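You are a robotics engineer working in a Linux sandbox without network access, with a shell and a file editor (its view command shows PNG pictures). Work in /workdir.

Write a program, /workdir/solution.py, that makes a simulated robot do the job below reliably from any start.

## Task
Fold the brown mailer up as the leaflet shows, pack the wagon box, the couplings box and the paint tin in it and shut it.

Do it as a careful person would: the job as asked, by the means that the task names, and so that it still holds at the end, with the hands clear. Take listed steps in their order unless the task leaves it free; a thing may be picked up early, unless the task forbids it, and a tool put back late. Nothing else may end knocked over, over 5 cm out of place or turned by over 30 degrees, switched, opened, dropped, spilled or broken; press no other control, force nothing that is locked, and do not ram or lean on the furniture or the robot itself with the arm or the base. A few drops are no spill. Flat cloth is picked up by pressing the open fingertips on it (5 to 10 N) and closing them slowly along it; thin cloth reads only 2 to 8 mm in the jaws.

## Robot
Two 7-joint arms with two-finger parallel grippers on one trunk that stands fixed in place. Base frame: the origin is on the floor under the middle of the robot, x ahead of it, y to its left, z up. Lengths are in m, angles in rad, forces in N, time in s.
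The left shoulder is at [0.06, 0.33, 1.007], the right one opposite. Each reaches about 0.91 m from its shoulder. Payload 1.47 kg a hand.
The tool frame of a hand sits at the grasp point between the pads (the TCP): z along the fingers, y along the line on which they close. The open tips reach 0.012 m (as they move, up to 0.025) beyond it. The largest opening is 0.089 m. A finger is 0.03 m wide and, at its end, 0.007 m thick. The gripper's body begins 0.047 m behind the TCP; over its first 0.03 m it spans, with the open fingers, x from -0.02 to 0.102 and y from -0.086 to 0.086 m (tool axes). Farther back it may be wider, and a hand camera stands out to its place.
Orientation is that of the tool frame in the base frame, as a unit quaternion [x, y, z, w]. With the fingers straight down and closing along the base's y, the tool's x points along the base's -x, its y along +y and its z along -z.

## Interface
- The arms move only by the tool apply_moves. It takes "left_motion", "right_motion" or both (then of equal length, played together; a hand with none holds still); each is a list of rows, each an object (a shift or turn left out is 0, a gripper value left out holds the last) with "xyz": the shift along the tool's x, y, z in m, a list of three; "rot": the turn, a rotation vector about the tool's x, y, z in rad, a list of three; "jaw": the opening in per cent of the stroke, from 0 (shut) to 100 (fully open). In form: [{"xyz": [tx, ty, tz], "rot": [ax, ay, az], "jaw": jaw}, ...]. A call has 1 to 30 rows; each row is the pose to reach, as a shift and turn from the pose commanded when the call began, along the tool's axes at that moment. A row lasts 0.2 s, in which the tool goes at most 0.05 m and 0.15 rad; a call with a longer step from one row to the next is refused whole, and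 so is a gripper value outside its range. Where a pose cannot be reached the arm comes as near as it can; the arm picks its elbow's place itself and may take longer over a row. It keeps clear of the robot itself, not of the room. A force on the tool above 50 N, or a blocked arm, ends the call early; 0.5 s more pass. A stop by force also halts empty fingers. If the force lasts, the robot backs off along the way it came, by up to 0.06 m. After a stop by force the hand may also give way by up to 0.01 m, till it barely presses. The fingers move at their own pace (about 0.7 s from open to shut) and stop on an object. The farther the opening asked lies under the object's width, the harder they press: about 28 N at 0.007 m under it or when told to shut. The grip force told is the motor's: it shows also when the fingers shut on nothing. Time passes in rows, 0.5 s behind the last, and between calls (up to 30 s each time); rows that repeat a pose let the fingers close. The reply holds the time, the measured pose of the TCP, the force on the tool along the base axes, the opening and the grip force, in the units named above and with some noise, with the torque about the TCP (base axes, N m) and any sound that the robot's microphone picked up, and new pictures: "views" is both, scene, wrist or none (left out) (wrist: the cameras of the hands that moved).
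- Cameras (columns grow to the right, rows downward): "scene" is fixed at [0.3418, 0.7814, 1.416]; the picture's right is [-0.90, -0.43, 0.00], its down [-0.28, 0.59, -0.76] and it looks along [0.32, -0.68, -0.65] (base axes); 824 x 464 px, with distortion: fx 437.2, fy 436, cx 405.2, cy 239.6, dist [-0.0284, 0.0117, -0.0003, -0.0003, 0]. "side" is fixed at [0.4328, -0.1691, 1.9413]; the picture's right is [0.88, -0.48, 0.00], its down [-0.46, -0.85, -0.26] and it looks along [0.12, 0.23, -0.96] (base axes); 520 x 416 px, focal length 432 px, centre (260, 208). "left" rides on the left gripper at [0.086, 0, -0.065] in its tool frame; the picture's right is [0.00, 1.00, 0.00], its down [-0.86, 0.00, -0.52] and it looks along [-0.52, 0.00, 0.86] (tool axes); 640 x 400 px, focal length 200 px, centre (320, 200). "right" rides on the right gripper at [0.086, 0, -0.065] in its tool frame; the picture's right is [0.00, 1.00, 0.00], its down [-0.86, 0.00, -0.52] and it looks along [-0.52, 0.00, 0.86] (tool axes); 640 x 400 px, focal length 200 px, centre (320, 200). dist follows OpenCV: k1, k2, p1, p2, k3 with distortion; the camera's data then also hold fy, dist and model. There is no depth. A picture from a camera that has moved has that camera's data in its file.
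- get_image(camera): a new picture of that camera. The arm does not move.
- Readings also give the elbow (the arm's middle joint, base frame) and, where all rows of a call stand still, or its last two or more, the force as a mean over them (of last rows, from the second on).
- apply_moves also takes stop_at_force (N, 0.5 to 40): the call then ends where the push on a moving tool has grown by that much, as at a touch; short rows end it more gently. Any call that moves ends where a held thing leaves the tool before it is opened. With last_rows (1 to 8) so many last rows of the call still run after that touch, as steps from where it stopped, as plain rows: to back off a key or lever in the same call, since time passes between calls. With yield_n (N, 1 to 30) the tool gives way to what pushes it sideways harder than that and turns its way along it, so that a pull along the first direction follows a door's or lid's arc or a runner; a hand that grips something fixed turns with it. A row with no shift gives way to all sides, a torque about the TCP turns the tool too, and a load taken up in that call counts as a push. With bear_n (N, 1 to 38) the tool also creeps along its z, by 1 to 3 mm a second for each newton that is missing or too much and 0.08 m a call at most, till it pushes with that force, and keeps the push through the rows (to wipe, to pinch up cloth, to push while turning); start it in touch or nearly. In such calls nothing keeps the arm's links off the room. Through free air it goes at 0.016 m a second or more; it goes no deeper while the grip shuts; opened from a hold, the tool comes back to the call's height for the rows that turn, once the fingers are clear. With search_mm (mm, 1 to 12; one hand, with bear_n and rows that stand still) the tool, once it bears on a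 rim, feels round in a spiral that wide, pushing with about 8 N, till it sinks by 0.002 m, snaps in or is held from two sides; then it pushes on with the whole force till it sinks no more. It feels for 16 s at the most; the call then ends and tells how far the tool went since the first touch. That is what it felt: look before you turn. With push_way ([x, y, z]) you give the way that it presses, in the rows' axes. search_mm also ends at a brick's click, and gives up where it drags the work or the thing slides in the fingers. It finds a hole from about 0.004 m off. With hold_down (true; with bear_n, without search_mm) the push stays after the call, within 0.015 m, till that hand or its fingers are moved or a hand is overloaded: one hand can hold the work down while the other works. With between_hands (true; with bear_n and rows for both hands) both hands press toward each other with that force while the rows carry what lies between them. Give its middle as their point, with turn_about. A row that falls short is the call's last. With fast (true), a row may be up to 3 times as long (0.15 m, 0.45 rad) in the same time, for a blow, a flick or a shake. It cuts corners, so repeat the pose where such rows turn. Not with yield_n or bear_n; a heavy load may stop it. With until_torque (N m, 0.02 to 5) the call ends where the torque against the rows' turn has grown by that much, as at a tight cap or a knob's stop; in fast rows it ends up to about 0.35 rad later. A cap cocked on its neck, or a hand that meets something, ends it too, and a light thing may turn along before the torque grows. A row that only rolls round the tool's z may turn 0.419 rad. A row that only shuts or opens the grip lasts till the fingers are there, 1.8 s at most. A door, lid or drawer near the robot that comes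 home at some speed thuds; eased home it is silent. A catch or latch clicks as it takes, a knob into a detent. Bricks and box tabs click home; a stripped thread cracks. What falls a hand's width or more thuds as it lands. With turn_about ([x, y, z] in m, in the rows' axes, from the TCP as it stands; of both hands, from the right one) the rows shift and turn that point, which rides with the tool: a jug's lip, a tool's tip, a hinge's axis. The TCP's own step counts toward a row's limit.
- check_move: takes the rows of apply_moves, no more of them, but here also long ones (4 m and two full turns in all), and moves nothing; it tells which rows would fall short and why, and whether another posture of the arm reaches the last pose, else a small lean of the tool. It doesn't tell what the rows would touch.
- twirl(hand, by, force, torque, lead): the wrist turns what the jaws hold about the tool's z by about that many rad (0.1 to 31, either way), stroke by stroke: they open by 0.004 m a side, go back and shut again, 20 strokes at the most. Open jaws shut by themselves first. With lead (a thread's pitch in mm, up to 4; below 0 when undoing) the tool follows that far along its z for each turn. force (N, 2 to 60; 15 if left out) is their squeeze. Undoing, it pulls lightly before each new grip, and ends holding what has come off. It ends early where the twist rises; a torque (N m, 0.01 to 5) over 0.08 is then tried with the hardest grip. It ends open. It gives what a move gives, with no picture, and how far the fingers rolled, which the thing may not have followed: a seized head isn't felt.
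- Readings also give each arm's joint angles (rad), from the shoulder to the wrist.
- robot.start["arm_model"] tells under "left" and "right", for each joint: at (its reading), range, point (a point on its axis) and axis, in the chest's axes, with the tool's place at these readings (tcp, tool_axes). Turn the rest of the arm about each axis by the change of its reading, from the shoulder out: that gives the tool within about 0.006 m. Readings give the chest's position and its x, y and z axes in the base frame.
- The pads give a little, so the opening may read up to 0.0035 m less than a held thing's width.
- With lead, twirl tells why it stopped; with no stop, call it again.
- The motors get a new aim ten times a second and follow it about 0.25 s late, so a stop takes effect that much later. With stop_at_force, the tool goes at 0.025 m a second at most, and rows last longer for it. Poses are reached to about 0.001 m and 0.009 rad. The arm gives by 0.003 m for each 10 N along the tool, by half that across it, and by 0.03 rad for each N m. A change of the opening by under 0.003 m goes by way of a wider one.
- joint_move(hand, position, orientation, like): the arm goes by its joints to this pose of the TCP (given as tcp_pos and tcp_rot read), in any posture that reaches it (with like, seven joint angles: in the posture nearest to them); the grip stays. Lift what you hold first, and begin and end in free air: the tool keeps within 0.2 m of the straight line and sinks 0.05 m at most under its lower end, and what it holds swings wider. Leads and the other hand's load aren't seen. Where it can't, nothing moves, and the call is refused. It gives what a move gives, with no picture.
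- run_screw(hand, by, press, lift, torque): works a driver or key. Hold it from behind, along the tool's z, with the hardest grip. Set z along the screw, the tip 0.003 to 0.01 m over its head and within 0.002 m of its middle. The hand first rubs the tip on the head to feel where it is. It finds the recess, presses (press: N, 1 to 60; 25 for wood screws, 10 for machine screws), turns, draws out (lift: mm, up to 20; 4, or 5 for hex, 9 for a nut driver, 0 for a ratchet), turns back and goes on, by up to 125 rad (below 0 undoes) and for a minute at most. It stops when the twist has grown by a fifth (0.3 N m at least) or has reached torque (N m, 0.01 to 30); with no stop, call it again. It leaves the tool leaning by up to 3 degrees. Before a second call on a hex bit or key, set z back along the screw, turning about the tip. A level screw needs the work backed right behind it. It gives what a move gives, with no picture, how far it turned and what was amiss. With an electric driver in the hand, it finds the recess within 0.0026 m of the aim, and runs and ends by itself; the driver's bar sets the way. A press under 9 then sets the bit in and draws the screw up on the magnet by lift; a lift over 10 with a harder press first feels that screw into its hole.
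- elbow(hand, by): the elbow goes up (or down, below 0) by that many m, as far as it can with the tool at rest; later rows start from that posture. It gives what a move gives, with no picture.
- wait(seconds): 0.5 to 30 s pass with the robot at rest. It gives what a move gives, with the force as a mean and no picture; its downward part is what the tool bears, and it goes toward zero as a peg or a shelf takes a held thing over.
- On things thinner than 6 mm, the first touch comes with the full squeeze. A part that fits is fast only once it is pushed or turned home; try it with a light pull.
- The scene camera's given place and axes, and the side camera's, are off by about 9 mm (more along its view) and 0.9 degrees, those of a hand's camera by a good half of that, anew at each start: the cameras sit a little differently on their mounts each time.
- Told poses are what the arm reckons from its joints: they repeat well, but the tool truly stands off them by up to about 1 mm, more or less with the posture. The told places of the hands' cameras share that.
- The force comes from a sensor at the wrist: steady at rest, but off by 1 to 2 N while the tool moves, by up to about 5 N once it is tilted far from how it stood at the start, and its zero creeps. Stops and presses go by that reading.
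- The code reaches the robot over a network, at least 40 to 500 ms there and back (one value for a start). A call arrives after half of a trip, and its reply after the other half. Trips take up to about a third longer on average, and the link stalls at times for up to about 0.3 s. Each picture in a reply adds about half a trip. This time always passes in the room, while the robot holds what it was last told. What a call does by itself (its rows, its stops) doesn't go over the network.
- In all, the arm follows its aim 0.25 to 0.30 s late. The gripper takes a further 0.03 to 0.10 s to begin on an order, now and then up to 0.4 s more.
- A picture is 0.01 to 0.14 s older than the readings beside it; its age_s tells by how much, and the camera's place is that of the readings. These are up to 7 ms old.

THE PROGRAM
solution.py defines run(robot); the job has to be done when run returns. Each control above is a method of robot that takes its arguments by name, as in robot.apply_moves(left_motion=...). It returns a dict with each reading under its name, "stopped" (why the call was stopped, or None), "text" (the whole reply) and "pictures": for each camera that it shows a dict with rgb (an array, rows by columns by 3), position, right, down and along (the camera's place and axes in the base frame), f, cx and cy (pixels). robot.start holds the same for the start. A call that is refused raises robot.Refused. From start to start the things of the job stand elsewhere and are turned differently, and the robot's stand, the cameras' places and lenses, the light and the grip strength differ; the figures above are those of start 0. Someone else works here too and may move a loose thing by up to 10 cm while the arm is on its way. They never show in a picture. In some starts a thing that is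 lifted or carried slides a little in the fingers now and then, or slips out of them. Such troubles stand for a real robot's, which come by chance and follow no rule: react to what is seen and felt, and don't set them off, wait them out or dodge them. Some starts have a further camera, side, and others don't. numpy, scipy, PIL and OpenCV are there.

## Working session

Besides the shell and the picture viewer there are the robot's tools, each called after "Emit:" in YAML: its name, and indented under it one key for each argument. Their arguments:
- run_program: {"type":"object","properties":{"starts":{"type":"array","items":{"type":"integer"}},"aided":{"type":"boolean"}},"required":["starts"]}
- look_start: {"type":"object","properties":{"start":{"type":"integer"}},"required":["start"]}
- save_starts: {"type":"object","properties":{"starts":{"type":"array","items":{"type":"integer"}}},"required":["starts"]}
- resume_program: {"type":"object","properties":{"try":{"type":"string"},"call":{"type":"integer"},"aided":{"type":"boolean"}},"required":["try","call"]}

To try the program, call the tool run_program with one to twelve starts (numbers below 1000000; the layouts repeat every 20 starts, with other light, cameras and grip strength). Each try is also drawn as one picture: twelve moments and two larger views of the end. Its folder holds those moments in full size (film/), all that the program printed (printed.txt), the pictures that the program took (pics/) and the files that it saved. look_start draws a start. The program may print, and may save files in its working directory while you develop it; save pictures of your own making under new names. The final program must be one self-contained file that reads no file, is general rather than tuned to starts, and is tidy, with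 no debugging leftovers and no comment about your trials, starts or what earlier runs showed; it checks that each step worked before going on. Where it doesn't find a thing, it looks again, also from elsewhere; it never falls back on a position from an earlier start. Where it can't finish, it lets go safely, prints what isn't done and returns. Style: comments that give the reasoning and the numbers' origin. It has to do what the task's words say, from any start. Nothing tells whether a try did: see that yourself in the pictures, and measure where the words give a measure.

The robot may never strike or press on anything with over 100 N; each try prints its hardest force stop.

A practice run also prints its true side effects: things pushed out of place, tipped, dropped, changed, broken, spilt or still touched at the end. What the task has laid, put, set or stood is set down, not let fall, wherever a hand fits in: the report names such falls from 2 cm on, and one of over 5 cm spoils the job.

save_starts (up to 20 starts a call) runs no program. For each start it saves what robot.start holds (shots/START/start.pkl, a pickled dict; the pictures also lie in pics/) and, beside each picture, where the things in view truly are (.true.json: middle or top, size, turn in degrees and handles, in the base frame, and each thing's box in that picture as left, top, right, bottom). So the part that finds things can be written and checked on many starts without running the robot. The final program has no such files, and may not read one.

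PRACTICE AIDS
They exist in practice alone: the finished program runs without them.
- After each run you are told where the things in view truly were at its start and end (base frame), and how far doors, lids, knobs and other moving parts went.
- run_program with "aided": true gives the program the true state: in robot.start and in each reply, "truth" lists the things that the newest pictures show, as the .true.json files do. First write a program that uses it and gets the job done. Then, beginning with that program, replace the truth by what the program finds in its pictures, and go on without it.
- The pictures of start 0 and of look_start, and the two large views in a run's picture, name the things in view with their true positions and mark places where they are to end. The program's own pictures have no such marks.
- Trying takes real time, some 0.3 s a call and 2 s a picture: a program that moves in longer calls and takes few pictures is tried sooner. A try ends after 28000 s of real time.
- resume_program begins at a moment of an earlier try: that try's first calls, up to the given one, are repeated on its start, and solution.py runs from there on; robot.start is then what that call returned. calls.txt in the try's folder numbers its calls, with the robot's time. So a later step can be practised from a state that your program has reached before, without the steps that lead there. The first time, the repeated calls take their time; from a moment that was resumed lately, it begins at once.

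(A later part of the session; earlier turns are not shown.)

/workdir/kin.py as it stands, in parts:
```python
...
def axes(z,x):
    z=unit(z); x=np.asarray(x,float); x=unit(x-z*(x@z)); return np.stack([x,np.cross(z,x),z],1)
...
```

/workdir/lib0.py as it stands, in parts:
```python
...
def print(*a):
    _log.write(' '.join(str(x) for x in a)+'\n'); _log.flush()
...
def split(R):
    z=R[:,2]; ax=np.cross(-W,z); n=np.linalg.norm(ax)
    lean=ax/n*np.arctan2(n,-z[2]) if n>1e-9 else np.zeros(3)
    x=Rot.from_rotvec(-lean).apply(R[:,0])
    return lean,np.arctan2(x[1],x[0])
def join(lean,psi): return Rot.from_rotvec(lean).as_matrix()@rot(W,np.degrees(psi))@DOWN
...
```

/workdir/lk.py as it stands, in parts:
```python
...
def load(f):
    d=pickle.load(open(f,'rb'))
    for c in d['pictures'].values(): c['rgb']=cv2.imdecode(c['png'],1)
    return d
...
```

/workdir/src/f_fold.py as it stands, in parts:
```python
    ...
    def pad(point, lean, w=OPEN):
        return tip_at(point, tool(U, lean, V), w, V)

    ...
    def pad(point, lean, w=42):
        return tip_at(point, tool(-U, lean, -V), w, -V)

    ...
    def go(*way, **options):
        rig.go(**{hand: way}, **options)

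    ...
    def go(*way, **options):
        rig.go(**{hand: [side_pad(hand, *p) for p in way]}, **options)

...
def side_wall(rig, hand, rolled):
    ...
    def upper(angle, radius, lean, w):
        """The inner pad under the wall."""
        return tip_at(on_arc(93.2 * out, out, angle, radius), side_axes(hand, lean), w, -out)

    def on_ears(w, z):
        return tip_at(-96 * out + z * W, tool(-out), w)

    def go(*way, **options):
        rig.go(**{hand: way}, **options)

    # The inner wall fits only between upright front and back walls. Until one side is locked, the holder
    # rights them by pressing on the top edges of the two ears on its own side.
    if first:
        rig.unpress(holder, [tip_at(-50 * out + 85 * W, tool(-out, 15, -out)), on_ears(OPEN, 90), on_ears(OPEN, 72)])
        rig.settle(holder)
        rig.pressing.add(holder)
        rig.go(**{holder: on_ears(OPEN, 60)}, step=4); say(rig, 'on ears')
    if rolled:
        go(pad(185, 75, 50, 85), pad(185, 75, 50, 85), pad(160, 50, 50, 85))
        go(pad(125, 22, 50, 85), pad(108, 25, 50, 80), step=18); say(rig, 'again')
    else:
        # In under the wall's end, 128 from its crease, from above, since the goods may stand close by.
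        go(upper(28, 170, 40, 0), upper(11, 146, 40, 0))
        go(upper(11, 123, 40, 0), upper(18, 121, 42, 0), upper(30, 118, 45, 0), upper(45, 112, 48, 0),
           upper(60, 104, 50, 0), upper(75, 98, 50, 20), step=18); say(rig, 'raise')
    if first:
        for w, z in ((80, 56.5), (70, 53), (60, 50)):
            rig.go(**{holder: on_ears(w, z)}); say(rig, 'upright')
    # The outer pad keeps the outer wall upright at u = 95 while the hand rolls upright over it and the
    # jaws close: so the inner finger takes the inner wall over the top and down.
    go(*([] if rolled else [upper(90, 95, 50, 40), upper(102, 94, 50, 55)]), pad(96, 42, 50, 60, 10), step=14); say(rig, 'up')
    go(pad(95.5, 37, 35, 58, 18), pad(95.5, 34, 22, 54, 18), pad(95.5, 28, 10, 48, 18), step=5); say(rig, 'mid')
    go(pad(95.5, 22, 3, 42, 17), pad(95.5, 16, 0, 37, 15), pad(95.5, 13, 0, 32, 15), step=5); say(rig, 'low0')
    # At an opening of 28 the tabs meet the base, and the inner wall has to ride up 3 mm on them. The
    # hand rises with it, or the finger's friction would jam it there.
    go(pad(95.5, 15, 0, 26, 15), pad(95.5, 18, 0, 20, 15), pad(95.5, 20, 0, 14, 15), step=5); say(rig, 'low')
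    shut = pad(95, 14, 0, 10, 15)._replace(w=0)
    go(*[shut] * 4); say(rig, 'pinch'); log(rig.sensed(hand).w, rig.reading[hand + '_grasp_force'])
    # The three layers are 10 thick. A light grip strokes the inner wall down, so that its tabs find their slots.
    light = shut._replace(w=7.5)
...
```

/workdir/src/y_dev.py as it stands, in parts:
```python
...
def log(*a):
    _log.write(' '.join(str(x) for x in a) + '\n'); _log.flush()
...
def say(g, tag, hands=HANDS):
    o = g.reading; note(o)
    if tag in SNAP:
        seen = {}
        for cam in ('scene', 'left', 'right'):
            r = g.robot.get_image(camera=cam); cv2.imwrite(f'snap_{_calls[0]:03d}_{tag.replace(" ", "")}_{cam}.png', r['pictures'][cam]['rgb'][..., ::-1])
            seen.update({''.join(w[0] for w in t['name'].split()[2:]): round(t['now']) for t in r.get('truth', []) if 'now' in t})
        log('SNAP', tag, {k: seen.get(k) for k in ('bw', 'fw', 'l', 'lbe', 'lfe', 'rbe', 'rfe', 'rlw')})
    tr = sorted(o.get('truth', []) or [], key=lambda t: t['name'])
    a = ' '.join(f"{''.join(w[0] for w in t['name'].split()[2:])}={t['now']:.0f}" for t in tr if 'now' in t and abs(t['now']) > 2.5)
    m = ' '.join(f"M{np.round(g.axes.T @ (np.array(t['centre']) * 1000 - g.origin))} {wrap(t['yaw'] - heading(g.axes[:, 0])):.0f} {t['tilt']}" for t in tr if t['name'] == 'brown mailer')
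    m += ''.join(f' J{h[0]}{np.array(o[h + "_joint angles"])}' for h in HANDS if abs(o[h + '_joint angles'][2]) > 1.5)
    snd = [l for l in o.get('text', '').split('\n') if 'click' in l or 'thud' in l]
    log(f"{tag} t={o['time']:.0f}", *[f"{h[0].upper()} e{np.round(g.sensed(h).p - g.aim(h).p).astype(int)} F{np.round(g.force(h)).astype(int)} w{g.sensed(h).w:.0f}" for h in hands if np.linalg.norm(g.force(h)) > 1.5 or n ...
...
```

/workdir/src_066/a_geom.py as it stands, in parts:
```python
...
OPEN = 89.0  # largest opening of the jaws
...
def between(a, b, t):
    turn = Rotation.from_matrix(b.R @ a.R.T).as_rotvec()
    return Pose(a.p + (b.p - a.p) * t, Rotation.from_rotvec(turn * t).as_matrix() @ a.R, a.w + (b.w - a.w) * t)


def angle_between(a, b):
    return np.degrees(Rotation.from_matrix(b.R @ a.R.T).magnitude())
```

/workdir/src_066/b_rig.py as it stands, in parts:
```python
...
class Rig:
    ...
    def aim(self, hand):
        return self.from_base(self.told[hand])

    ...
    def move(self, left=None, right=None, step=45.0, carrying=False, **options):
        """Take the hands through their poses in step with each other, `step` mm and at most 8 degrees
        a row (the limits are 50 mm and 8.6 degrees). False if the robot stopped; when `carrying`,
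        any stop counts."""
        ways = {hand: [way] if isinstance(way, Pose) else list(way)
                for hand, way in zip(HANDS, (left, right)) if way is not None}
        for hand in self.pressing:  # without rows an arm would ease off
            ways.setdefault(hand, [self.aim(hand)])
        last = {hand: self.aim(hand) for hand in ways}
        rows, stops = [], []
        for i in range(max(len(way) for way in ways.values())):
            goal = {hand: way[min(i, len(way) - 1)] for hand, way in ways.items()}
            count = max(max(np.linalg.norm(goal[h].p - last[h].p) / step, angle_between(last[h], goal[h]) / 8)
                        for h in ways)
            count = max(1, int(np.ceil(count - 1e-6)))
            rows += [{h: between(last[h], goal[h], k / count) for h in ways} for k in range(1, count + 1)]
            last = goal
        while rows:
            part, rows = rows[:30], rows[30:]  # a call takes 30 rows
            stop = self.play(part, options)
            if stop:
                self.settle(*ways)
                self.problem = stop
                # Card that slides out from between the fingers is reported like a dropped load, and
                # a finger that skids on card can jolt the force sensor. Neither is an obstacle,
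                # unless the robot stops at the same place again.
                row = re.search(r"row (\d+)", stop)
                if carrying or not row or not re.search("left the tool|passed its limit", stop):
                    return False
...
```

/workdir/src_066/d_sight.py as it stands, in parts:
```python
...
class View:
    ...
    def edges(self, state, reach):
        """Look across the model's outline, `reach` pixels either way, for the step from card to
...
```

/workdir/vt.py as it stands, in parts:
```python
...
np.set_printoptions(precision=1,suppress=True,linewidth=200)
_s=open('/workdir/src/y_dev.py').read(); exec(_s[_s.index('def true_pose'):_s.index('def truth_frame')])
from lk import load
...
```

```bash
cd /workdir && for r in 062_start88 062_start96 064_start118 067_start118 064_start103; do echo $r; awk '/STEP raise the front/{p=0} /STEP raise the back/{print prev; p=1} /^LOOK/{prev=$0} p && /^(25|90|over) /' runs/$r/log.txt | cut -c1-190; done; awk '/STEP raise the back/{print prev} /^LOOK/{prev=$0}' runs/070_start130/log.txt; python3 - <<'E'
import pickle,glob
d=pickle.load(open(sorted(glob.glob('/workdir/runs/070_start130/view_*'))[-1],'rb'))
for k,v in d['truth'].items():
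    if 'ear' in k: print(k,v)
E
```

```text
062_start88
LOOK v16 t=63 (367,174,739.6,-96) err
25 t=87 L e[-2  2  3] F[-1  3  0] w89 R e[-4  2 11] F[ 0 -2 22] w0 | bw=10 l=22 tf=5 M[-0. -3.  1.] 1 0 | 
90 t=89 R e[-4  2 11] F[ 0 -2 22] w0 | bw=63 l=35 tf=5 M[-0. -3.  1.] 1 0 | 
over t=94 R e[-4  2 11] F[ 0 -3 22] w0 | bw=126 l=30 tf=3 M[-0. -3.  1.] 1 0 | 
062_start96
LOOK v16 t=57 (449,219,740.0,-97) err
25 t=82 L e[-1  3  3] F[0 4 1] w89 R e[-6  2 14] F[ 1 -2 23] w0 | bw=11 l=21 tf=5 M[-2. -3.  1.] 1 0 | 
90 t=84 L e[0 2 1] F[1 2 0] w89 R e[-6  2 14] F[ 0 -2 23] w0 | bw=63 l=34 tf=5 M[-2. -3.  1.] 1 0 | 
over t=88 R e[-6  2 14] F[ 0 -3 23] w0 | bw=126 l=30 tf=3 M[-2. -3.  1.] 1 0 | 
064_start118
LOOK v19 t=86 (446,220,740.2,-89) err
25 t=113 L e[-4  6  6] F[-1  6  2] w89 R e[-4  3 15] F[ 1 -3 23] w0 | bw=8 l=23 tf=6 M[ 1. -2.  1.] 2 0 | 
90 t=116 L e[0 3 2] F[0 1 1] w89 R e[-4  3 15] F[ 1 -3 23] w0 | bw=62 l=35 tf=5 M[ 1. -3.  1.] 2 0 | 
over t=121 L e[0 3 1] F[0 0 1] w89 R e[-4  3 15] F[ 1 -2 22] w0 | bw=124 l=31 tf=3 M[ 1. -3.  1.] 2 0 | 
067_start118
LOOK v19 t=91 (444,220,740.1,-90) err
25 t=119 L e[0 1 2] F[-1  2  0] w89 R e[-5  3 14] F[ 1 -2 23] w0 | bw=12 l=21 tf=4 M[ 1. -1.  2.] 2 0 | 
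90 t=122 R e[-5  3 14] F[ 1 -2 23] w0 | bw=73 l=23 tf=4 M[ 1. -2.  1.] 2 0 | 
over t=126 R e[-5  3 14] F[ 1 -2 23] w0 | bw=133 l=20 tf=3 M[ 1. -2.  1.] 2 0 | 
064_start103
LOOK v17 t=93 (339,157,739.5,-90) err
25 t=119 L e[0 0 0] F[1 1 0] w89 R e[-4  3 10] F[ 1 -2 23] w0 | bw=12 l=21 tf=3 M[-0. -3.  3.] 1 0 | 
90 t=122 R e[-4  3 10] F[ 0 -2 23] w0 | bw=72 l=23 tf=4 M[-0. -3.  3.] 1 0 | 
over t=126 R e[-4  3 10] F[ 0 -2 22] w0 | bw=134 l=19 tf=3 M[-0. -3.  2.] 1 0 | 
LOOK v15 t=74 (356,160,739.6,-98) err
right back ear {'name': 'brown mailer right back ear', 'centre': [0.472, 0.114, 0.779], 'handles': [[0.454, 0.112, 0.786]], 'moves': 'turns', 'axis': [-0.52, 0.04, -0.85], 'pivot': [0.495, 0.118, 0.768], 'now': 78.5, 'shut_open': [90.0, 0.0]}
left back ear {'name': 'brown mailer left back ear', 'centre': [0.491, 0.31, 0.778], 'handles': [[0.476, 0.321, 0.783]], 'moves': 'turns', 'axis': [0.52, -0.04, 0.85], 'pivot': [0.51, 0.297, 0.768], 'now': 61.3, 'shut_open': [90.0, 0.0]}
right front ear {'name': 'brown mailer right front ear', 'centre': [0.379, 0.124, 0.777], 'handles': [[0.398, 0.12, 0.78]], 'moves': 'turns', 'axis': [-0.34, 0.03, 0.94], 'pivot': [0.355, 0.129, 0.771], 'now': 82.1, 'shut_open': [90.0, 0.0]}
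```

```bash
cd /workdir && python3 - <<'E'
import glob,re
for d in sorted(glob.glob('runs/06[0-7]_start*')+glob.glob('runs/070_start*')):
    try: t=open(d+'/log.txt').read()
    except: continue
    if 'STEP lock the right' not in t: continue
    t=t[t.index('STEP lock the right')+5:]; t=t[:t.find('STEP')] if 'STEP' in t else t
    def first(tag):
        l=[l for l in t.split('\n') if l.startswith(tag+' t=')]
        return l[0] if l else ''
    on,up,mid=first('on ears'),first('up'),first('mid')
    g=lambda l,k:(re.search(r'\b'+k+r'=(-?\d+)',l) or [0,'--'])[1]
    if not mid: continue
    e=re.search(r'L e\[(.*?)\]',up); M=re.search(r'M\[(.*?)\]',up)
    if int(g(mid,'rwt').replace('--','99'))<95 or (g(on,'bw')!='--' and int(g(on,'bw'))<62): print(d[5:],'on bw',g(on,'bw'),'fw',g(on,'fw'),'| up e',e and e[1],'M',M and M[1],'| mid',g(mid,'rwt'),g(mid,'riw'),'bw',g(mid,'bw'),'fw',g(mid,'fw'),'clicks',re.findall(r'clicks (\d)',t))
E
python3 - <<'E'
p='/workdir/src/y_dev.py'; s=open(p).read()
s=s.replace("""    m = ' '.join(f"M{np""","""    for t in tr:
        if t['name'].endswith(' ear') and 'axis' in t:
            k = t['name'].split()[3]; ax = g.axes.T @ np.array(t['axis']); ax = ax * np.sign(ax[2] or 1)
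            if f'{k[0].upper()}=' not in a and abs(ax[2]) > 0.5: a += f" {k[0].upper()}={np.degrees(np.arctan2(ax[2], ax[1] * (1 if k == 'back' else -1))):.1f}"
    m = ' '.join(f"M{np""")
open(p,'w').write(s)
E
./mk from=070_start130:lock_the_right until="lock the right side wall"
```

```text
060_start49 on bw 63 fw 64 | up e -1  2  4 M -2. -3.  1. | mid 94 34 bw -- fw -- clicks ['2']
061_start69 on bw 65 fw 65 | up e 0 1 2 M -2. -0.  1. | mid 88 38 bw -- fw -- clicks ['2']
061_start79 on bw 63 fw 67 | up e 0 2 3 M -2. -1.  2. | mid 90 36 bw -- fw -- clicks ['2']
062_start88 on bw 59 fw 66 | up e 0 1 4 M -2. -2.  2. | mid 90 40 bw -- fw -- clicks ['2']
062_start96 on bw 59 fw 66 | up e 0 2 3 M -3. -1.  2. | mid 88 38 bw -- fw -- clicks ['2']
064_start104 on bw 63 fw 66 | up e 0 2 2 M -3. -0.  3. | mid 90 37 bw -- fw -- clicks ['2']
064_start108 on bw 61 fw 67 | up e -1  2  3 M -2. -1.  1. | mid 98 30 bw -- fw -- clicks ['2']
064_start110 on bw 61 fw 66 | up e -1  1  3 M -2. -1.  1. | mid 98 28 bw -- fw -- clicks ['2']
064_start117 on bw 62 fw 63 | up e 0 3 3 M -3.  0.  1. | mid 90 38 bw -- fw -- clicks ['2']
064_start118 on bw 59 fw 65 | up e 0 3 4 M  0. -0.  2. | mid 74 55 bw -- fw -- clicks ['2']
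067_start123 on bw 66 fw 65 | up e 0 2 3 M -1. -3.  1. | mid 63 66 bw -- fw -- clicks ['0']
070_start130 on bw 59 fw 67 | up e 0 1 3 M -2. -0.  1. | mid 70 60 bw -- fw 89 clicks []
resume 070_start130 call 167
built 1687 lines 01:50:27
```

Emit:
resume_program:
  try: "070_start130"
  call: 167
  aided: true

```text
start 130: the program ran to its end; ended at 578 s after 78 calls; force stops 1, the hardest at 50 N; side effects: none; picture: runs/071_start130/film.png
truly, at the start (base frame, m): brown mailer middle [0.342, 0.046, 0.741], turned -111.0 degrees; wagon box middle [0.491, -0.269, 0.761], turned 100.0 degrees; brown mailer inside top [0.346, 0.044, 0.743], turned -111.0 degrees; couplings box middle [0.569, -0.25, 0.756], turned 89.0 degrees; paint tin middle [0.646, -0.262, 0.761], turned 96.0 degrees; brown mailer left back ear middle [0.464, 0.121, 0.741], turned to 0.0 degrees (shut 90.0, open 0.0); brown mailer left lid wing middle [0.542, 0.08, 0.741], turned to 0.0 degrees (shut 90.0, open 0.0); brown mailer left outer wall middle [0.388, 0.161, 0.741], turned to -0.0 degrees (shut 90.0, open 0.0); brown mailer left wall top middle [0.4, 0.193, 0.741], turned to 0.0 degrees (shut 90.0, open 0.0); brown mailer back wall middle [0.424, 0.014, 0.741], turned to -0.0 degrees (shut 90.0, open 0.0); brown mailer left inner wall middle [0.412, 0.224, 0.741], turned to 0.0 degrees (shut 90.0, open 0.0); brown mailer lid middle [0.503, -0.017, 0.741], turned to -0.0 degrees (shut 90.0, open 0.0); brown mailer tuck flap middle [0.579, -0.047, 0.741], turned to -0.0 degrees (shut 90.0, open 0.0); brown mailer left front ear middle [0.305, 0.184, 0.741], turned to -0.0 degrees (shut 90.0, open 0.0); brown mailer front wall middle [0.262, 0.077, 0.741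], turned to 0.0 degrees (shut 90.0, open 0.0); brown mailer right lid wing middle [0.466, -0.115, 0.741], turned to 0.0 degrees (shut 90.0, open 0.0)
truly, at the end (base frame, m): brown mailer middle [0.439, 0.236, 0.741], turned -92.0 degrees; wagon box middle [0.491, -0.269, 0.761], turned 100.0 degrees; brown mailer inside top [0.443, 0.236, 0.743], turned -92.0 degrees; couplings box middle [0.569, -0.25, 0.756], turned 89.0 degrees; paint tin middle [0.646, -0.262, 0.761], turned 96.0 degrees; brown mailer right inner wall middle [0.435, 0.123, 0.816], turned to 66.7 degrees (shut 90.0, open 0.0); brown mailer right wall top middle [0.434, 0.103, 0.792], turned to 16.9 degrees (shut 90.0, open 0.0); brown mailer left lid wing middle [0.575, 0.336, 0.828], turned to 0.0 degrees (shut 90.0, open 0.0); brown mailer right front ear middle [0.392, 0.145, 0.777], turned to 82.1 degrees (shut 90.0, open 0.0); brown mailer left front ear middle [0.4, 0.333, 0.777], turned to 78.3 degrees (shut 90.0, open 0.0); brown mailer left back ear middle [0.494, 0.332, 0.779], turned to 70.8 degrees (shut 90.0, open 0.0); brown mailer lid middle [0.57, 0.231, 0.827], turned to -23.0 degrees (shut 90.0, open 0.0); brown mailer right outer wall middle [0.435, 0.124, 0.765], turned to 50.8 degrees (shut 90.0, open 0.0); brown mailer tuck flap middle [0.629, 0.229, 0.882], turned to 18.1 degrees (shut 90.0, open 0.0); brown mailer right back ear middle [0.485, 0.142, 0.779], turned to 85.0 degrees (shut 90.0, open 0.0); brown mailer right lid wing middle [0.566, 0.127, 0.828], turned to 0.0 degrees (shut 90.0, open 0.0)
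truly, parts that move: brown mailer left back ear turns from 90 (shut) to 0 (open) degrees: 0 at the start, 0 to 144.1 on the way, 70.8 at the end; brown mailer left lid wing turns from 90 (shut) to 0 (open) degrees: 0 at the start, 0 to 0 on the way, 0 at the end; brown mailer left outer wall turns from 90 (shut) to 0 (open) degrees: -0 at the start, -0 to 45.7 on the way, 8.8 at the end; brown mailer left wall top turns from 90 (shut) to 0 (open) degrees: 0 at the start, 0 to 46.2 on the way, 20.1 at the end; brown mailer back wall turns from 90 (shut) to 0 (open) degrees: -0 at the start, -0 to 120.8 on the way, 59.9 at the end; brown mailer left inner wall turns from 90 (shut) to 0 (open) degrees: 0 at the start, 0 to 16.1 on the way, 3.7 at the end; brown mailer lid turns from 90 (shut) to 0 (open) degrees: -0 at the start, -51.3 to 45.6 on the way, -23 at the end; brown mailer tuck flap turns from 90 (shut) to 0 (open) degrees: -0 at the start, -8.6 to 42.7 on the way, 18.1 at the end
Broke off: the side wall has sprung up between the jaws
Broke off: the right hand fell short
Stopped: row 1 steps farther than a row can; nothing moved. Not done: lock the right side wall.
```

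```bash
cd /workdir && sed -E 's/(liw|low|lwt|rlw)=[0-9]+ //g' runs/071_start130/log.txt | cut -c1-210
```

```text
LOOK v0 t=399 (442,228,739.6,-92) err front=65 back=61 lid=36 tuck=54 lfe=83 lbe=85 lo=17 lt=26 rfe=82 rbe=86
STEP lock the right side wall call=167 t=399
pushed t=414 L e[-1  6  9] F[ 0  1 19] w0 R e[7 1 3] F[12 -4 11] w89 | bw=60 fw=65 lbe=78 lfe=81 rbe=78 rfe=82 B=60.1 F=65.2 M[ 0. -0.  1.] -0 0 | 
curl t=420 L e[-2  6  9] F[-2 -1 20] w0 R e[0 0 1] F[2 0 2] w89 | bw=60 fw=65 lbe=78 lfe=81 rbe=78 rfe=82 riw=16 row=46 rwt=45 B=59.8 F=65.2 M[-1. -0.  1.] -0 0 | 
off t=422 L e[-2  6  9] F[-2 -1 20] w0 | bw=60 fw=65 lbe=78 lfe=81 rbe=78 rfe=82 riw=5 row=19 rwt=20 B=59.8 F=65.2 M[-1. -0.  1.] -0 0 | 
on ears t=426 L e[0 2 4] F[0 0 6] w89 | bw=58 fw=66 lbe=77 lfe=82 riw=5 row=19 rwt=20 B=58.0 F=66.3 M[-1. -1.  1.] -0 0 | 
raise t=432 L e[0 2 4] F[-1  0  6] w89 R e[0 0 0] F[1 0 1] w20 | bw=58 lbe=76 lfe=82 rbe=78 rfe=82 riw=13 row=54 rwt=41 B=58.0 F=66.5 M[-1. -1.  1.] -0 0 | 
upright t=433 L e[0 3 4] F[ 0 -1  7] w80 | lbe=77 lfe=82 rbe=78 rfe=82 riw=13 row=55 rwt=41 B=66.5 F=74.8 M[-1. -1.  1.] -0 0 | 
upright t=435 L e[0 3 3] F[-1  0  6] w71 R e[0 0 1] F[1 0 1] w20 | lbe=76 lfe=81 rbe=78 rfe=82 riw=13 row=55 rwt=40 B=75.5 F=82.5 M[-1. -1.  1.] -0 0 | 
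upright t=437 L e[0 3 4] F[ 0 -1  6] w61 R e[0 0 1] F[1 0 1] w20 | lbe=77 lfe=81 rbe=81 rfe=85 riw=13 row=55 rwt=40 B=81.4 F=87.7 M[-1. -1.  1.] -0 0 | 
up t=440 L e[0 3 4] F[-1  0  6] w61 R e[0 1 1] F[2 1 2] w60 | lbe=76 lfe=81 rbe=90 rfe=90 riw=13 row=90 rwt=44 B=81.4 F=87.7 M[-1. -1.  1.] -0 0 | 
mid t=443 L e[0 2 3] F[-1 -1  5] w61 R e[0 0 1] F[0 0 2] w49 | lbe=76 lfe=82 rbe=90 rfe=90 riw=62 row=90 rwt=66 B=81.9 F=87.7 M[-1. -1.  1.] -0 0 | 
low0 t=446 L e[0 2 3] F[ 0 -1  6] w61 | lbe=77 lfe=82 rbe=89 rfe=89 riw=80 row=88 rwt=77 B=82.5 F=87.7 M[-1. -1.  2.] -0 0 | 
low t=447 L e[0 2 3] F[ 0 -1  5] w61 R e[-1  0  1] F[-2  1  0] w14 | lbe=78 lfe=84 rbe=90 rfe=90 riw=104 row=90 rwt=70 B=82.0 F=87.6 M[ 0. -1.  5.] -0 2 | 
pinch t=449 L e[0 2 3] F[ 0 -1  6] w61 R e[1 0 0] F[2 0 1] w9 | lbe=74 lfe=80 rbe=90 rfe=90 riw=110 row=90 rwt=70 B=82.5 F=87.1 M[ 0. -1.  1.] -0 0 | 
9.2 26.9
eased 9.700000000000001 5.4
stroked t=452 L e[0 2 3] F[0 0 5] w61 R e[-2  2  7] F[3 1 8] w9 | lbe=75 lfe=80 rbe=90 rfe=90 riw=110 row=90 rwt=70 B=82.5 F=87.1 M[ 0. -1.  1.] -0 0 | 
open t=453 L e[0 2 3] F[0 0 5] w61 | lbe=75 lfe=80 rbe=89 rfe=89 riw=96 row=88 rwt=60 B=82.5 F=87.1 M[ 0. -0.  2.] 1 0 | 
empty 12.9
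TROUBLE the side wall has sprung up between the jaws ['act:1500', 'side_wall:1009']
share 0.88 [13510, 13537, 12687]
LOOK v2 t=470 (440,224,739.6,-91) err[-0.8  0.3  0.6] front=71 back=60 lid=36 tuck=59 lfe=83 lbe=85 lo=17 lt=26 rfe=82 rbe=86 ro=47 rt=46 ri=65
on ears t=489 L e[0 2 3] F[ 0 -1  6] w89 | bw=58 fw=72 lbe=67 lfe=72 l=-23 rbe=78 rfe=82 B=58.5 F=71.9 M[ 0. -0.  2.] 0 0 | 
again t=496 L e[0 2 3] F[-1 -1  6] w89 | fw=72 lbe=66 lfe=72 rbe=78 rfe=82 riw=54 row=60 rwt=41 B=58.1 F=71.9 M[ 0. -0.  2.] 0 0 | 
upright t=497 L e[0 2 4] F[-1 -1  8] w80 | fw=80 lbe=66 lfe=71 rbe=78 rfe=82 riw=54 row=60 rwt=41 B=65.2 F=79.6 M[ 0. -0.  2.] -1 0 | 
upright t=503 L e[0 2 4] F[-1 -1  7] w72 | lbe=67 lfe=72 rbe=78 rfe=86 riw=54 row=59 rwt=41 B=73.7 F=87.7 M[ 0. -0.  2.] 0 0 | 
upright t=509 L e[0 2 4] F[-1 -1  6] w61 | lbe=67 lfe=72 rbe=81 rfe=85 riw=54 row=57 rwt=41 B=80.3 F=86.0 M[ 1. -0.  3.] 0 1 | 
up t=510 L e[-1  2  3] F[-2  0  6] w61 R e[1 1 0] F[2 0 0] w61 | bw=80 fw=86 lbe=90 lfe=96 rbe=79 rfe=82 riw=75 row=42 rwt=41 B=79.7 F=85.8 M[-13.   0.  12.] -1 7 | 
mid t=513 L e[0 1 2] F[ 0 -2  4] w61 R e[-3  3  7] F[-2  1  7] w56 | lbe=75 lfe=82 rbe=147 rfe=87 riw=112 row=76 B=92.3 F=84.9 M[-8.  1.  1.] -1 0 | 
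SHORT right [72.3 -0.3 56.2] for [79.5 -3.1 37.6] [0.766, 0.635, 0.185, 1.698, -0.264, 0.745, -2.012] [-0.2 -1.8  4. ] [ 1.  -3.5 22.5]
TROUBLE the right hand fell short ['act:1500', 'side_wall:992', 'go:968', 'go:217']
SHORT right [ 80.5  -8.2 106.9] for [ 74.5  -7.9 125.8] [0.745, 0.539, 0.22, 1.686, -0.241, 0.888, -2.035] [-0.1 -0.6  5.9] [-0.   0.6  0.3]
share 0.84 [13397, 13440, 13429]
LOOK v4 t=530 (440,232,739.6,-92) err[-1.3  0.2  0.6] front=71 back=59 lid=37 tuck=61 lfe=83 lbe=85 lo=17 lt=26 rfe=82 rbe=86 ro=48 rt=46 ri=65
on ears t=548 L e[0 2 4] F[-1  0  7] w89 | bw=59 fw=72 lbe=74 lfe=81 l=-23 rbe=85 rfe=82 B=59.3 F=72.5 M[0. 1. 1.] -0 0 | 
again t=556 L e[0 2 3] F[-1  0  7] w89 | fw=73 lbe=75 lfe=82 rbe=85 rfe=82 riw=64 row=60 rwt=20 B=60.1 F=72.6 M[0. 1. 2.] -0 0 Jr[ 2.9 -1.  -2.1  2.2 -0.2 -0.1 -2.5] | 
upright t=558 L e[0 2 3] F[-1 -1  6] w82 | fw=82 lbe=75 lfe=82 rbe=85 rfe=82 riw=64 row=60 rwt=20 B=69.4 F=81.4 M[0. 1. 2.] -0 0 Jr[ 2.9 -1.  -2.1  2.2 -0.2 -0.1 -2.5] | 
upright t=560 L e[0 2 3] F[-1 -1  6] w71 | lbe=76 lfe=82 rbe=85 rfe=87 riw=64 row=59 rwt=20 B=76.1 F=88.8 M[0. 1. 2.] -0 1 Jr[ 2.9 -1.  -2.1  2.2 -0.2 -0.1 -2.5] | 
upright t=561 L e[0 2 3] F[-1 -1  7] w60 | lbe=75 lfe=82 rbe=85 rfe=87 riw=64 row=58 rwt=20 B=82.5 F=89.4 M[0. 1. 3.] -0 1 Jr[ 2.9 -1.  -2.1  2.2 -0.2 -0.1 -2.5] | 
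up t=563 L e[0 2 3] F[ 0 -1  6] w60 R e[0 0 0] F[2 0 0] w61 | bw=83 fw=84 lbe=99 lfe=104 rbe=85 rfe=82 riw=83 row=35 rwt=27 B=82.6 F=84.0 M[-16.   1.  13.] -0 7 Jr[ 2.9 -0.9 -2.1  2.2 -0.2 -0.2 -2.5] | 
mid t=568 L e[0 0 1] F[ 0 -2  4] w60 R e[-2  0  5] F[-3  1  5] w56 | lbe=75 lfe=82 rbe=140 rfe=87 riw=113 row=75 B=92.3 F=84.2 M[-5. -2.  4.] -0 2 Jr[ 3.  -1.4 -1.7  1.7 -1.5  1.2 -1.5] | 
HEARD ['right hand out of reach, approached as far as the arm can: row 2 (row 2: joint 1 at its end (1 is at the shoulder); short by 0.007 m and 0.105 rad)']
TROUBLE row 1 steps farther than a row can; nothing moved ['<lambda>:1593', 'lock_side:1504', 'attempt:1354', 'venture:1346', 'act:1500', 'side_wall:992', 'go:968', 'go:216', 'move:178', 'play:153', 'f:1660', '
```

```bash
cd /workdir && python3 - <<'E'
p='src/f_fold.py'; s=open(p).read()
s=s.replace("((80, 56.5), (70, 53), (60, 50))","((80, 56.5), (70, 53), (60, 50), (55, 48.5), (50, 47))")
open(p,'w').write(s)
E
./mk from=070_start130:lock_the_right until="lock the right side wall"
```

```text
resume 070_start130 call 167
built 1687 lines 02:08:38
```

Emit:
resume_program:
  try: "070_start130"
  call: 167
  aided: true

```text
start 130: the program ran to its end; ended at 483 s after 38 calls; force stops 0; side effects: none; picture: runs/072_start130/film.png
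truly, at the start (base frame, m): brown mailer middle [0.342, 0.046, 0.741], turned -111.0 degrees; wagon box middle [0.491, -0.269, 0.761], turned 100.0 degrees; brown mailer inside top [0.346, 0.044, 0.743], turned -111.0 degrees; couplings box middle [0.569, -0.25, 0.756], turned 89.0 degrees; paint tin middle [0.646, -0.262, 0.761], turned 96.0 degrees; brown mailer left back ear middle [0.464, 0.121, 0.741], turned to 0.0 degrees (shut 90.0, open 0.0); brown mailer left lid wing middle [0.542, 0.08, 0.741], turned to 0.0 degrees (shut 90.0, open 0.0); brown mailer left outer wall middle [0.388, 0.161, 0.741], turned to -0.0 degrees (shut 90.0, open 0.0); brown mailer left wall top middle [0.4, 0.193, 0.741], turned to 0.0 degrees (shut 90.0, open 0.0); brown mailer back wall middle [0.424, 0.014, 0.741], turned to -0.0 degrees (shut 90.0, open 0.0); brown mailer left inner wall middle [0.412, 0.224, 0.741], turned to 0.0 degrees (shut 90.0, open 0.0); brown mailer lid middle [0.503, -0.017, 0.741], turned to -0.0 degrees (shut 90.0, open 0.0); brown mailer tuck flap middle [0.579, -0.047, 0.741], turned to -0.0 degrees (shut 90.0, open 0.0); brown mailer left front ear middle [0.305, 0.184, 0.741], turned to -0.0 degrees (shut 90.0, open 0.0); brown mailer front wall middle [0.262, 0.077, 0.741], turned to 0.0 degrees (shut 90.0, open 0.0); brown mailer right lid wing middle [0.466, -0.115, 0.741], turned to 0.0 degrees (shut 90.0, open 0.0)
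truly, at the end (base frame, m): brown mailer middle [0.441, 0.224, 0.741], turned -92.0 degrees; wagon box middle [0.491, -0.269, 0.761], turned 100.0 degrees; brown mailer inside top [0.445, 0.224, 0.743], turned -92.0 degrees; couplings box middle [0.569, -0.25, 0.756], turned 89.0 degrees; paint tin middle [0.646, -0.262, 0.761], turned 96.0 degrees; brown mailer tuck flap middle [0.557, 0.22, 0.926], turned to 18.2 degrees (shut 90.0, open 0.0); brown mailer left lid wing middle [0.531, 0.325, 0.852], turned to 0.0 degrees (shut 90.0, open 0.0); brown mailer right lid wing middle [0.524, 0.116, 0.852], turned to 0.0 degrees (shut 90.0, open 0.0); brown mailer lid middle [0.527, 0.221, 0.851], turned to -23.4 degrees (shut 90.0, open 0.0); brown mailer right wall top middle [0.437, 0.134, 0.802], turned to 93.5 degrees (shut 90.0, open 0.0); brown mailer left inner wall middle [0.447, 0.405, 0.78], turned to 3.7 degrees (shut 90.0, open 0.0); brown mailer right back ear middle [0.471, 0.133, 0.772], turned to 89.5 degrees (shut 90.0, open 0.0); brown mailer right outer wall middle [0.437, 0.13, 0.772], turned to 89.5 degrees (shut 90.0, open 0.0); brown mailer left back ear middle [0.478, 0.318, 0.772], turned to 78.2 degrees (shut 90.0, open 0.0); brown mailer right inner wall middle [0.438, 0.138, 0.772], turned to 85.8 degrees (shut 90.0, open 0.0); brown mailer right front ear middle [0.405, 0.135, 0.771], turned to 89.5 degrees (shut 90.0, open 0.0)
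truly, parts that move: brown mailer left back ear turns from 90 (shut) to 0 (open) degrees: 0 at the start, 0 to 85.7 on the way, 78.2 at the end; brown mailer left lid wing turns from 90 (shut) to 0 (open) degrees: 0 at the start, 0 to 0 on the way, 0 at the end; brown mailer left outer wall turns from 90 (shut) to 0 (open) degrees: -0 at the start, -0 to 15.3 on the way, 14.7 at the end; brown mailer left wall top turns from 90 (shut) to 0 (open) degrees: 0 at the start, 0 to 20.3 on the way, 20.1 at the end; brown mailer back wall turns from 90 (shut) to 0 (open) degrees: -0 at the start, -0 to 85.8 on the way, 85.8 at the end; brown mailer left inner wall turns from 90 (shut) to 0 (open) degrees: 0 at the start, 0 to 3.9 on the way, 3.7 at the end; brown mailer lid turns from 90 (shut) to 0 (open) degrees: -0 at the start, -24.3 to -0 on the way, -23.4 at the end; brown mailer tuck flap turns from 90 (shut) to 0 (open) degrees: -0 at the start, -0 to 18.2 on the way, 18.2 at the end
The mailer is folded, packed and shut.
```

```bash
cd /workdir && cat > sh_ <<'E'
#!/bin/bash
# sh_ rundir : compact view of the lock log
sed -E 's/(liw|low|lwt|rlw|bw|fw)=[0-9]+ //g; s/R e\[[^]]*\] //; s/ t=[0-9]+//; s/ \| *$//; s/Jr\[[^]]*\]//' runs/$1*/log.txt | grep -v -E '^(pushed|curl|off|share|STEP|eased|[0-9])' | cut -c1-170
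E
chmod +x sh_; ./sh_ 072
```

```text
LOOK v0 (442,228,739.6,-92) err front=65 back=61 lid=36 tuck=54 lfe=83 lbe=85 lo=17 lt=26 rfe=82 rbe=86
on ears L e[0 2 4] F[ 0 -1  7] w89 | lbe=77 lfe=81 riw=4 row=18 rwt=21 B=58.0 F=67.0 M[-1. -0.  1.] -0 0
raise L e[0 2 4] F[0 0 6] w89 F[1 0 1] w20 | lbe=77 lfe=81 rbe=78 rfe=82 riw=13 row=52 rwt=44 B=58.8 F=67.6 M[-1. -0.  1.] -0 0
upright L e[0 1 3] F[0 0 6] w82 F[1 0 1] w20 | lbe=78 lfe=81 rbe=78 rfe=82 riw=13 row=52 rwt=44 B=68.8 F=76.1 M[-1. -0.  1.] -0 0
upright L e[0 2 4] F[-1  0  7] w70 F[2 0 1] w20 | lbe=77 lfe=81 rbe=78 rfe=82 riw=13 row=52 rwt=44 B=76.1 F=83.7 M[-1. -0.  1.] -0 0
upright L e[0 2 4] F[-1  0  7] w62 F[1 0 1] w20 | lbe=78 lfe=81 rbe=80 rfe=86 riw=13 row=52 rwt=44 B=81.4 F=88.9 M[-1. -0.  1.] -0 0
upright L e[0 2 4] F[ 0 -1  6] w55 F[1 0 1] w20 | lbe=77 lfe=81 rbe=82 rfe=85 riw=13 row=52 rwt=44 B=84.3 F=88.3 M[-1. -0.  1.] -0 0
upright L e[0 2 4] F[ 0 -1  6] w48 F[1 1 1] w20 | lbe=78 lfe=82 rbe=84 riw=13 row=52 rwt=44 B=87.1 F=89.4 M[-1. -0.  1.] -0 0
up L e[0 2 4] F[ 0 -1  6] w48 F[0 1 3] w60 | lbe=78 lfe=82 rbe=89 rfe=89 riw=13 row=87 rwt=49 B=86.6 F=89.4 M[-1. -0.  1.] -0 0
mid L e[0 2 4] F[0 0 6] w48 F[0 0 3] w48 | lbe=77 lfe=81 rbe=90 rfe=90 riw=28 row=90 rwt=99 B=86.6 F=89.4 M[-1. -0.  1.] -0 0
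low0 L e[0 2 4] F[ 0 -1  6] w48 F[-1  0  2] w33 | lbe=77 lfe=81 rbe=90 rfe=90 riw=59 row=90 rwt=99 B=86.6 F=89.4 M[-1. -0.  1.] -0 0
low L e[0 2 4] F[ 0 -1  6] w48 | lbe=73 lfe=77 rbe=89 rfe=90 riw=94 row=89 rwt=76 B=86.1 F=89.4 M[ 4. -1.  4.] -0 2
pinch L e[0 2 4] F[0 0 6] w48 F[3 1 4] w9 | lbe=74 lfe=78 rbe=90 rfe=90 riw=109 row=90 rwt=72 B=86.0 F=89.4 M[ 1. -0.  1.] -0 0
HEARD ['heard: click, click']
stroked L e[0 2 4] F[ 0 -1  6] w48 F[2 1 9] w9 | lbe=74 lfe=78 rbe=90 rfe=90 riw=100 row=90 rwt=81 B=86.0 F=89.4 M[ 1. -1.  1.] -0 0 |  heard: click, click
open L e[0 2 4] F[ 0 -1  6] w48 | lbe=74 lfe=78 rbe=90 rfe=90 riw=98 row=90 rwt=81 B=86.0 F=89.4 M[ 1. -1.  1.] -0 0
empty 0.0
seat L e[0 2 4] F[-1  0  6] w48 F[ 0  1 22] w0 | lbe=73 lfe=78 rbe=90 rfe=90 riw=86 row=90 rwt=95 B=86.0 F=89.4 M[ 1. -1.  1.] -0 0
drawn in L e[-1  1  3] F[-1  0  5] w48 F[ 0  1 22] w0 | lbe=86 lfe=90 rbe=90 rfe=90 riw=86 row=90 rwt=95 B=86.0 F=89.4 M[ 1. -1.  1.] -0 0
unheld F[ 0  2 22] w0 | lfe=82 l=-23 rbe=90 rfe=90 riw=86 row=90 rwt=95 tf=18 F=88.3 B=86.0 M[ 1. -1.  1.] -0 0
away | lfe=82 rbe=90 rfe=90 riw=86 row=90 rwt=94 F=88.3 B=86.0 M[ 4. -1.  1.] -0 0
clicks 2
LOOK v2 (439,225,739.6,-92) err[-2.   0.5  0.2] front=90 back=85 lid=62 tuck=81 lfe=83 lbe=85 lo=17 lt=26 rfe=90 rbe=90 ro=88 rt=81 ri=99
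```

```bash
cd /workdir && awk '{print}' runs/071_start130/calls.txt | grep -n -E ' (46[5-9]|47[0-2])\.' | cut -c1-140; python3 - <<'E'
p='src/f_fold.py'; s=open(p).read()
s=s.replace("""        go(pad(185, 75, 50, 85), pad(185, 75, 50, 85), pad(160, 50, 50, 85))
        go(pad(125, 22, 50, 85), pad(108, 25, 50, 80), step=18); say(rig, 'again')
""","""        # The outer pad raises it 45 from its crease, since nearer in it would push the mailer away.
        go(pad(185, 75, 50, OPEN), pad(185, 75, 50, OPEN), pad(160, 45, 50, OPEN))
        go(*[pad(u, z, 50, OPEN) for u, z in ((135, 22), (122, 36), (108, 43))], step=18); say(rig, 'again')
""")
s=s.replace("""    if first:
        for w, z in ((80, 56.5), (70, 53), (60, 50), (55, 48.5), (50, 47)):
""","""    if first:
        # Down along the ears' sloping edges. The wall that is upright first stops there, and the other catches up.
        for w, z in ((80, 56.5), (70, 53), (60, 50), (50, 47), (44, 45)):
""")
s=s.replace("""    go(*([] if rolled else [upper(90, 95, 50, 40), upper(102, 94, 50, 55)]), pad(96, 42, 50, 60, 10), step=14); say(rig, 'up')
""","""    way = [pad(96, 44, 50, OPEN)] if rolled else [upper(90, 95, 50, 40), upper(102, 94, 50, 55)]
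    go(*way, pad(96, 42, 50, 60, 10), step=14); say(rig, 'up')
""")
open(p,'w').write(s)

p='src/b_rig.py'; s=open(p).read()
old=s[s.index("        last = {hand: self.aim(hand) for hand in ways}\n"):s.index("        while rows:")]
new='''        rows, stops = [], []
        for i in range(max(len(way) for way in ways.values())):
            rows += rows_to({hand: way[min(i, len(way) - 1)] for hand, way in ways.items()}, *rows[-1:])
'''
s=s.replace(old,new)
s=s.replace('''        any stop counts."""
''','''        any stop counts."""
        def rows_to(goal, last=None):
            last = last or {h: self.aim(h) for h in goal}
            count = max(max(np.linalg.norm(goal[h].p - last[h].p) / step, angle_between(last[h], goal[h]) / 8)
                        for h in goal)
            count = max(1, int(np.ceil(count - 1e-6)))
            return [{h: between(last[h], goal[h], k / count) for h in goal} for k in range(1, count + 1)]

''')
s=s.replace('''        while rows:
            part, rows = rows[:30], rows[30:]  # a call takes 30 rows
''','''        while rows:
            rows = rows_to(rows[0]) + rows[1:]  # a stop may have left the hands farther from it than a row goes
            part, rows = rows[:30], rows[30:]  # a call takes 30 rows
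''')
open(p,'w').write(s)
E
sed -n '/def move/,/def go/p' src/b_rig.py
```

```text
198:198 466.6 s joint_move
199:199 469.9 s apply_moves
200:200 470.1 s get_image
201:201 470.6 s get_image
    def move(self, left=None, right=None, step=45.0, carrying=False, **options):
        """Take the hands through their poses in step with each other, `step` mm and at most 8 degrees
        a row (the limits are 50 mm and 8.6 degrees). False if the robot stopped; when `carrying`,
        any stop counts."""
        def rows_to(goal, last=None):
            last = last or {h: self.aim(h) for h in goal}
            count = max(max(np.linalg.norm(goal[h].p - last[h].p) / step, angle_between(last[h], goal[h]) / 8)
                        for h in goal)
            count = max(1, int(np.ceil(count - 1e-6)))
            return [{h: between(last[h], goal[h], k / count) for h in goal} for k in range(1, count + 1)]

        ways = {hand: [way] if isinstance(way, Pose) else list(way)
                for hand, way in zip(HANDS, (left, right)) if way is not None}
        for hand in self.pressing:  # without rows an arm would ease off
            ways.setdefault(hand, [self.aim(hand)])
        rows, stops = [], []
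        for i in range(max(len(way) for way in ways.values())):
            rows += rows_to({hand: way[min(i, len(way) - 1)] for hand, way in ways.items()}, *rows[-1:])
        while rows:
            rows = rows_to(rows[0]) + rows[1:]  # a stop may have left the hands farther from it than a row goes
            part, rows = rows[:30], rows[30:]  # a call takes 30 rows
            stop = self.play(part, options)
            if stop:
                self.settle(*ways)
                self.problem = stop
                # Card that slides out from between the fingers is reported like a dropped load, and
                # a finger that skids on card can jolt the force sensor. Neither is an obstacle,
                # unless the robot stops at the same place again.
                row = re.search(r"row (\d+)", stop)
                if carrying or not row or not re.search("left the tool|passed its limit", stop):
                    return False
                to_go = len(part + rows) - int(row.group(1))
                log('RESUME', stop[:70], to_go)
                if len(stops) == 3 or "passed its limit" in stop and stops and stops[-1] - to_go < 2:
                    return False
                stops.append(to_go)
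                # The robot may have backed off along its way: go on from the nearest row.
                nearest = np.argmin([sum(np.linalg.norm(played[h].p - self.aim(h).p) for h in ways)
                                     for played in part[:int(row.group(1))]])
                rest = part[nearest:] + rows
                rows = [{h: between(self.aim(h), rest[0][h], 0.5)._replace(w=rest[0][h].w) for h in ways}] + rest
                continue
            # A row that is out of reach ends the call too. If the hand has come near it, the move goes on.
            short = re.search(r"out of reach\D*(\d+)", self.reading["text"])
            if short:
                part, rows = part[:int(short.group(1))], part[int(short.group(1)):] + rows
                self.told.update({hand: self.to_base(pose) for hand, pose in part[-1].items()})
            for hand in ways:
                # By COMPLIANCE a holder's 27 N bend the arm up to 21 mm, and a folding hand's 14 N up to 12.
                if np.linalg.norm(self.sensed(hand).p - self.aim(hand).p) > (26 if hand in self.pressing else 15):
                    self.settle(*ways)
                    self.problem = "the %s hand fell short" % hand
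                    log('SHORT', hand, self.sensed(hand).p, 'for', part[-1][hand].p, self.reading[hand + '_joint angles'], self.force('left'), self.force('right'))
                    return False
            self.settle(*[hand for hand in ways if hand + " hand out of reach" in self.reading["text"]])
        return True

    def go(self, left=None, right=None, **options):
```

```bash
cd /workdir && python3 - <<'E'
p='src/b_rig.py'; s=open(p).read()
s=s.replace('''                rest = part[nearest:] + rows
                rows = [{h: between(self.aim(h), rest[0][h], 0.5)._replace(w=rest[0][h].w) for h in ways}] + rest
''','''                rows = part[nearest:] + rows
                self.told.update({hand: self.told[hand]._replace(w=rows[0][hand].w) for hand in ways})
''')
open(p,'w').write(s)
import pickle,os
d=pickle.load(open('runs/071_start130/job_lock_the_right_side_wall.pkl','rb'))
d['state'].update({'x':440,'y':224,'yaw':-91,'front':71,'back':60,'right outer':47,'right top':46,'right inner':65}); d['call']=201; print(d['w'])
os.makedirs('runs/071b_start130',exist_ok=True)
pickle.dump(d,open('runs/071b_start130/job_lock_the_right_side_wall.pkl','wb'))
open('runs/071b_start130/log.txt','w').write('STEP lock the right side wall call=201 t=470\n')
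E
./mk from=071b_start130:lock_the_right until="lock the left side wall"
```

```text
{'left': 60.0, 'right': 44.0}
resume 071b_start130 call 201
built 1692 lines 02:12:53
```

Emit:
resume_program:
  try: "071_start130"
  call: 201
  aided: true

```text
start 130: the program did not end by itself; ended at 24334 s after 22569 calls; force stops 0; side effects: none; picture: runs/073_start130/film.png
truly, at the start (base frame, m): brown mailer middle [0.342, 0.046, 0.741], turned -111.0 degrees; wagon box middle [0.491, -0.269, 0.761], turned 100.0 degrees; brown mailer inside top [0.346, 0.044, 0.743], turned -111.0 degrees; couplings box middle [0.569, -0.25, 0.756], turned 89.0 degrees; paint tin middle [0.646, -0.262, 0.761], turned 96.0 degrees; brown mailer left back ear middle [0.464, 0.121, 0.741], turned to 0.0 degrees (shut 90.0, open 0.0); brown mailer left lid wing middle [0.542, 0.08, 0.741], turned to 0.0 degrees (shut 90.0, open 0.0); brown mailer left outer wall middle [0.388, 0.161, 0.741], turned to -0.0 degrees (shut 90.0, open 0.0); brown mailer left wall top middle [0.4, 0.193, 0.741], turned to 0.0 degrees (shut 90.0, open 0.0); brown mailer back wall middle [0.424, 0.014, 0.741], turned to -0.0 degrees (shut 90.0, open 0.0); brown mailer left inner wall middle [0.412, 0.224, 0.741], turned to 0.0 degrees (shut 90.0, open 0.0); brown mailer lid middle [0.503, -0.017, 0.741], turned to -0.0 degrees (shut 90.0, open 0.0); brown mailer tuck flap middle [0.579, -0.047, 0.741], turned to -0.0 degrees (shut 90.0, open 0.0); brown mailer left front ear middle [0.305, 0.184, 0.741], turned to -0.0 degrees (shut 90.0, open 0.0); brown mailer front wall middle [0.262, 0.077, 0.741], turned to 0.0 degrees (shut 90.0, open 0.0); brown mailer right lid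 wing middle [0.466, -0.115, 0.741], turned to 0.0 degrees (shut 90.0, open 0.0)
truly, at the end (base frame, m): brown mailer middle [0.425, 0.266, 0.741], turned -97.0 degrees; wagon box middle [0.491, -0.269, 0.761], turned 100.0 degrees; brown mailer inside top [0.429, 0.265, 0.743], turned -97.0 degrees; couplings box middle [0.569, -0.25, 0.756], turned 89.0 degrees; paint tin middle [0.646, -0.262, 0.761], turned 96.0 degrees; brown mailer right inner wall middle [0.413, 0.162, 0.808], turned to 67.2 degrees (shut 90.0, open 0.0); brown mailer right wall top middle [0.409, 0.135, 0.793], turned to 38.5 degrees (shut 90.0, open 0.0); brown mailer right outer wall middle [0.412, 0.154, 0.765], turned to 51.1 degrees (shut 90.0, open 0.0); brown mailer right back ear middle [0.465, 0.165, 0.779], turned to 78.5 degrees (shut 90.0, open 0.0); brown mailer left back ear middle [0.491, 0.36, 0.778], turned to 61.5 degrees (shut 90.0, open 0.0); brown mailer right front ear middle [0.371, 0.178, 0.777], turned to 82.1 degrees (shut 90.0, open 0.0); brown mailer left front ear middle [0.393, 0.369, 0.777], turned to 70.4 degrees (shut 90.0, open 0.0); brown mailer left outer wall middle [0.44, 0.388, 0.746], turned to 9.4 degrees (shut 90.0, open 0.0); brown mailer back wall middle [0.498, 0.257, 0.767], turned to 57.3 degrees (shut 90.0, open 0.0); brown mailer front wall middle [0.359, 0.274, 0.77], turned to 70.1 degrees (shut 90.0, open 0.0); brown mailer left wall top middle [0.444, 0.421, 0.753], turned to 19.5 degrees (shut 90.0, open 0.0)
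truly, parts that move: brown mailer left back ear turns from 90 (shut) to 0 (open) degrees: 0 at the start, 0 to 78.5 on the way, 61.5 at the end; brown mailer left lid wing turns from 90 (shut) to 0 (open) degrees: 0 at the start, 0 to 0 on the way, 0 at the end; brown mailer left outer wall turns from 90 (shut) to 0 (open) degrees: -0 at the start, -0 to 15.4 on the way, 9.4 at the end; brown mailer left wall top turns from 90 (shut) to 0 (open) degrees: 0 at the start, 0 to 20.3 on the way, 19.5 at the end; brown mailer back wall turns from 90 (shut) to 0 (open) degrees: -0 at the start, -0 to 81.4 on the way, 57.3 at the end; brown mailer left inner wall turns from 90 (shut) to 0 (open) degrees: 0 at the start, 0 to 3.9 on the way, 3.3 at the end; brown mailer lid turns from 90 (shut) to 0 (open) degrees: -0 at the start, -24.3 to -0 on the way, -23.1 at the end; brown mailer tuck flap turns from 90 (shut) to 0 (open) degrees: -0 at the start, -0 to 18.2 on the way, 18.1 at the end
Broke off: the side wall has sprung up between the jaws
Broke off: the side wall has sprung up between the jaws
```

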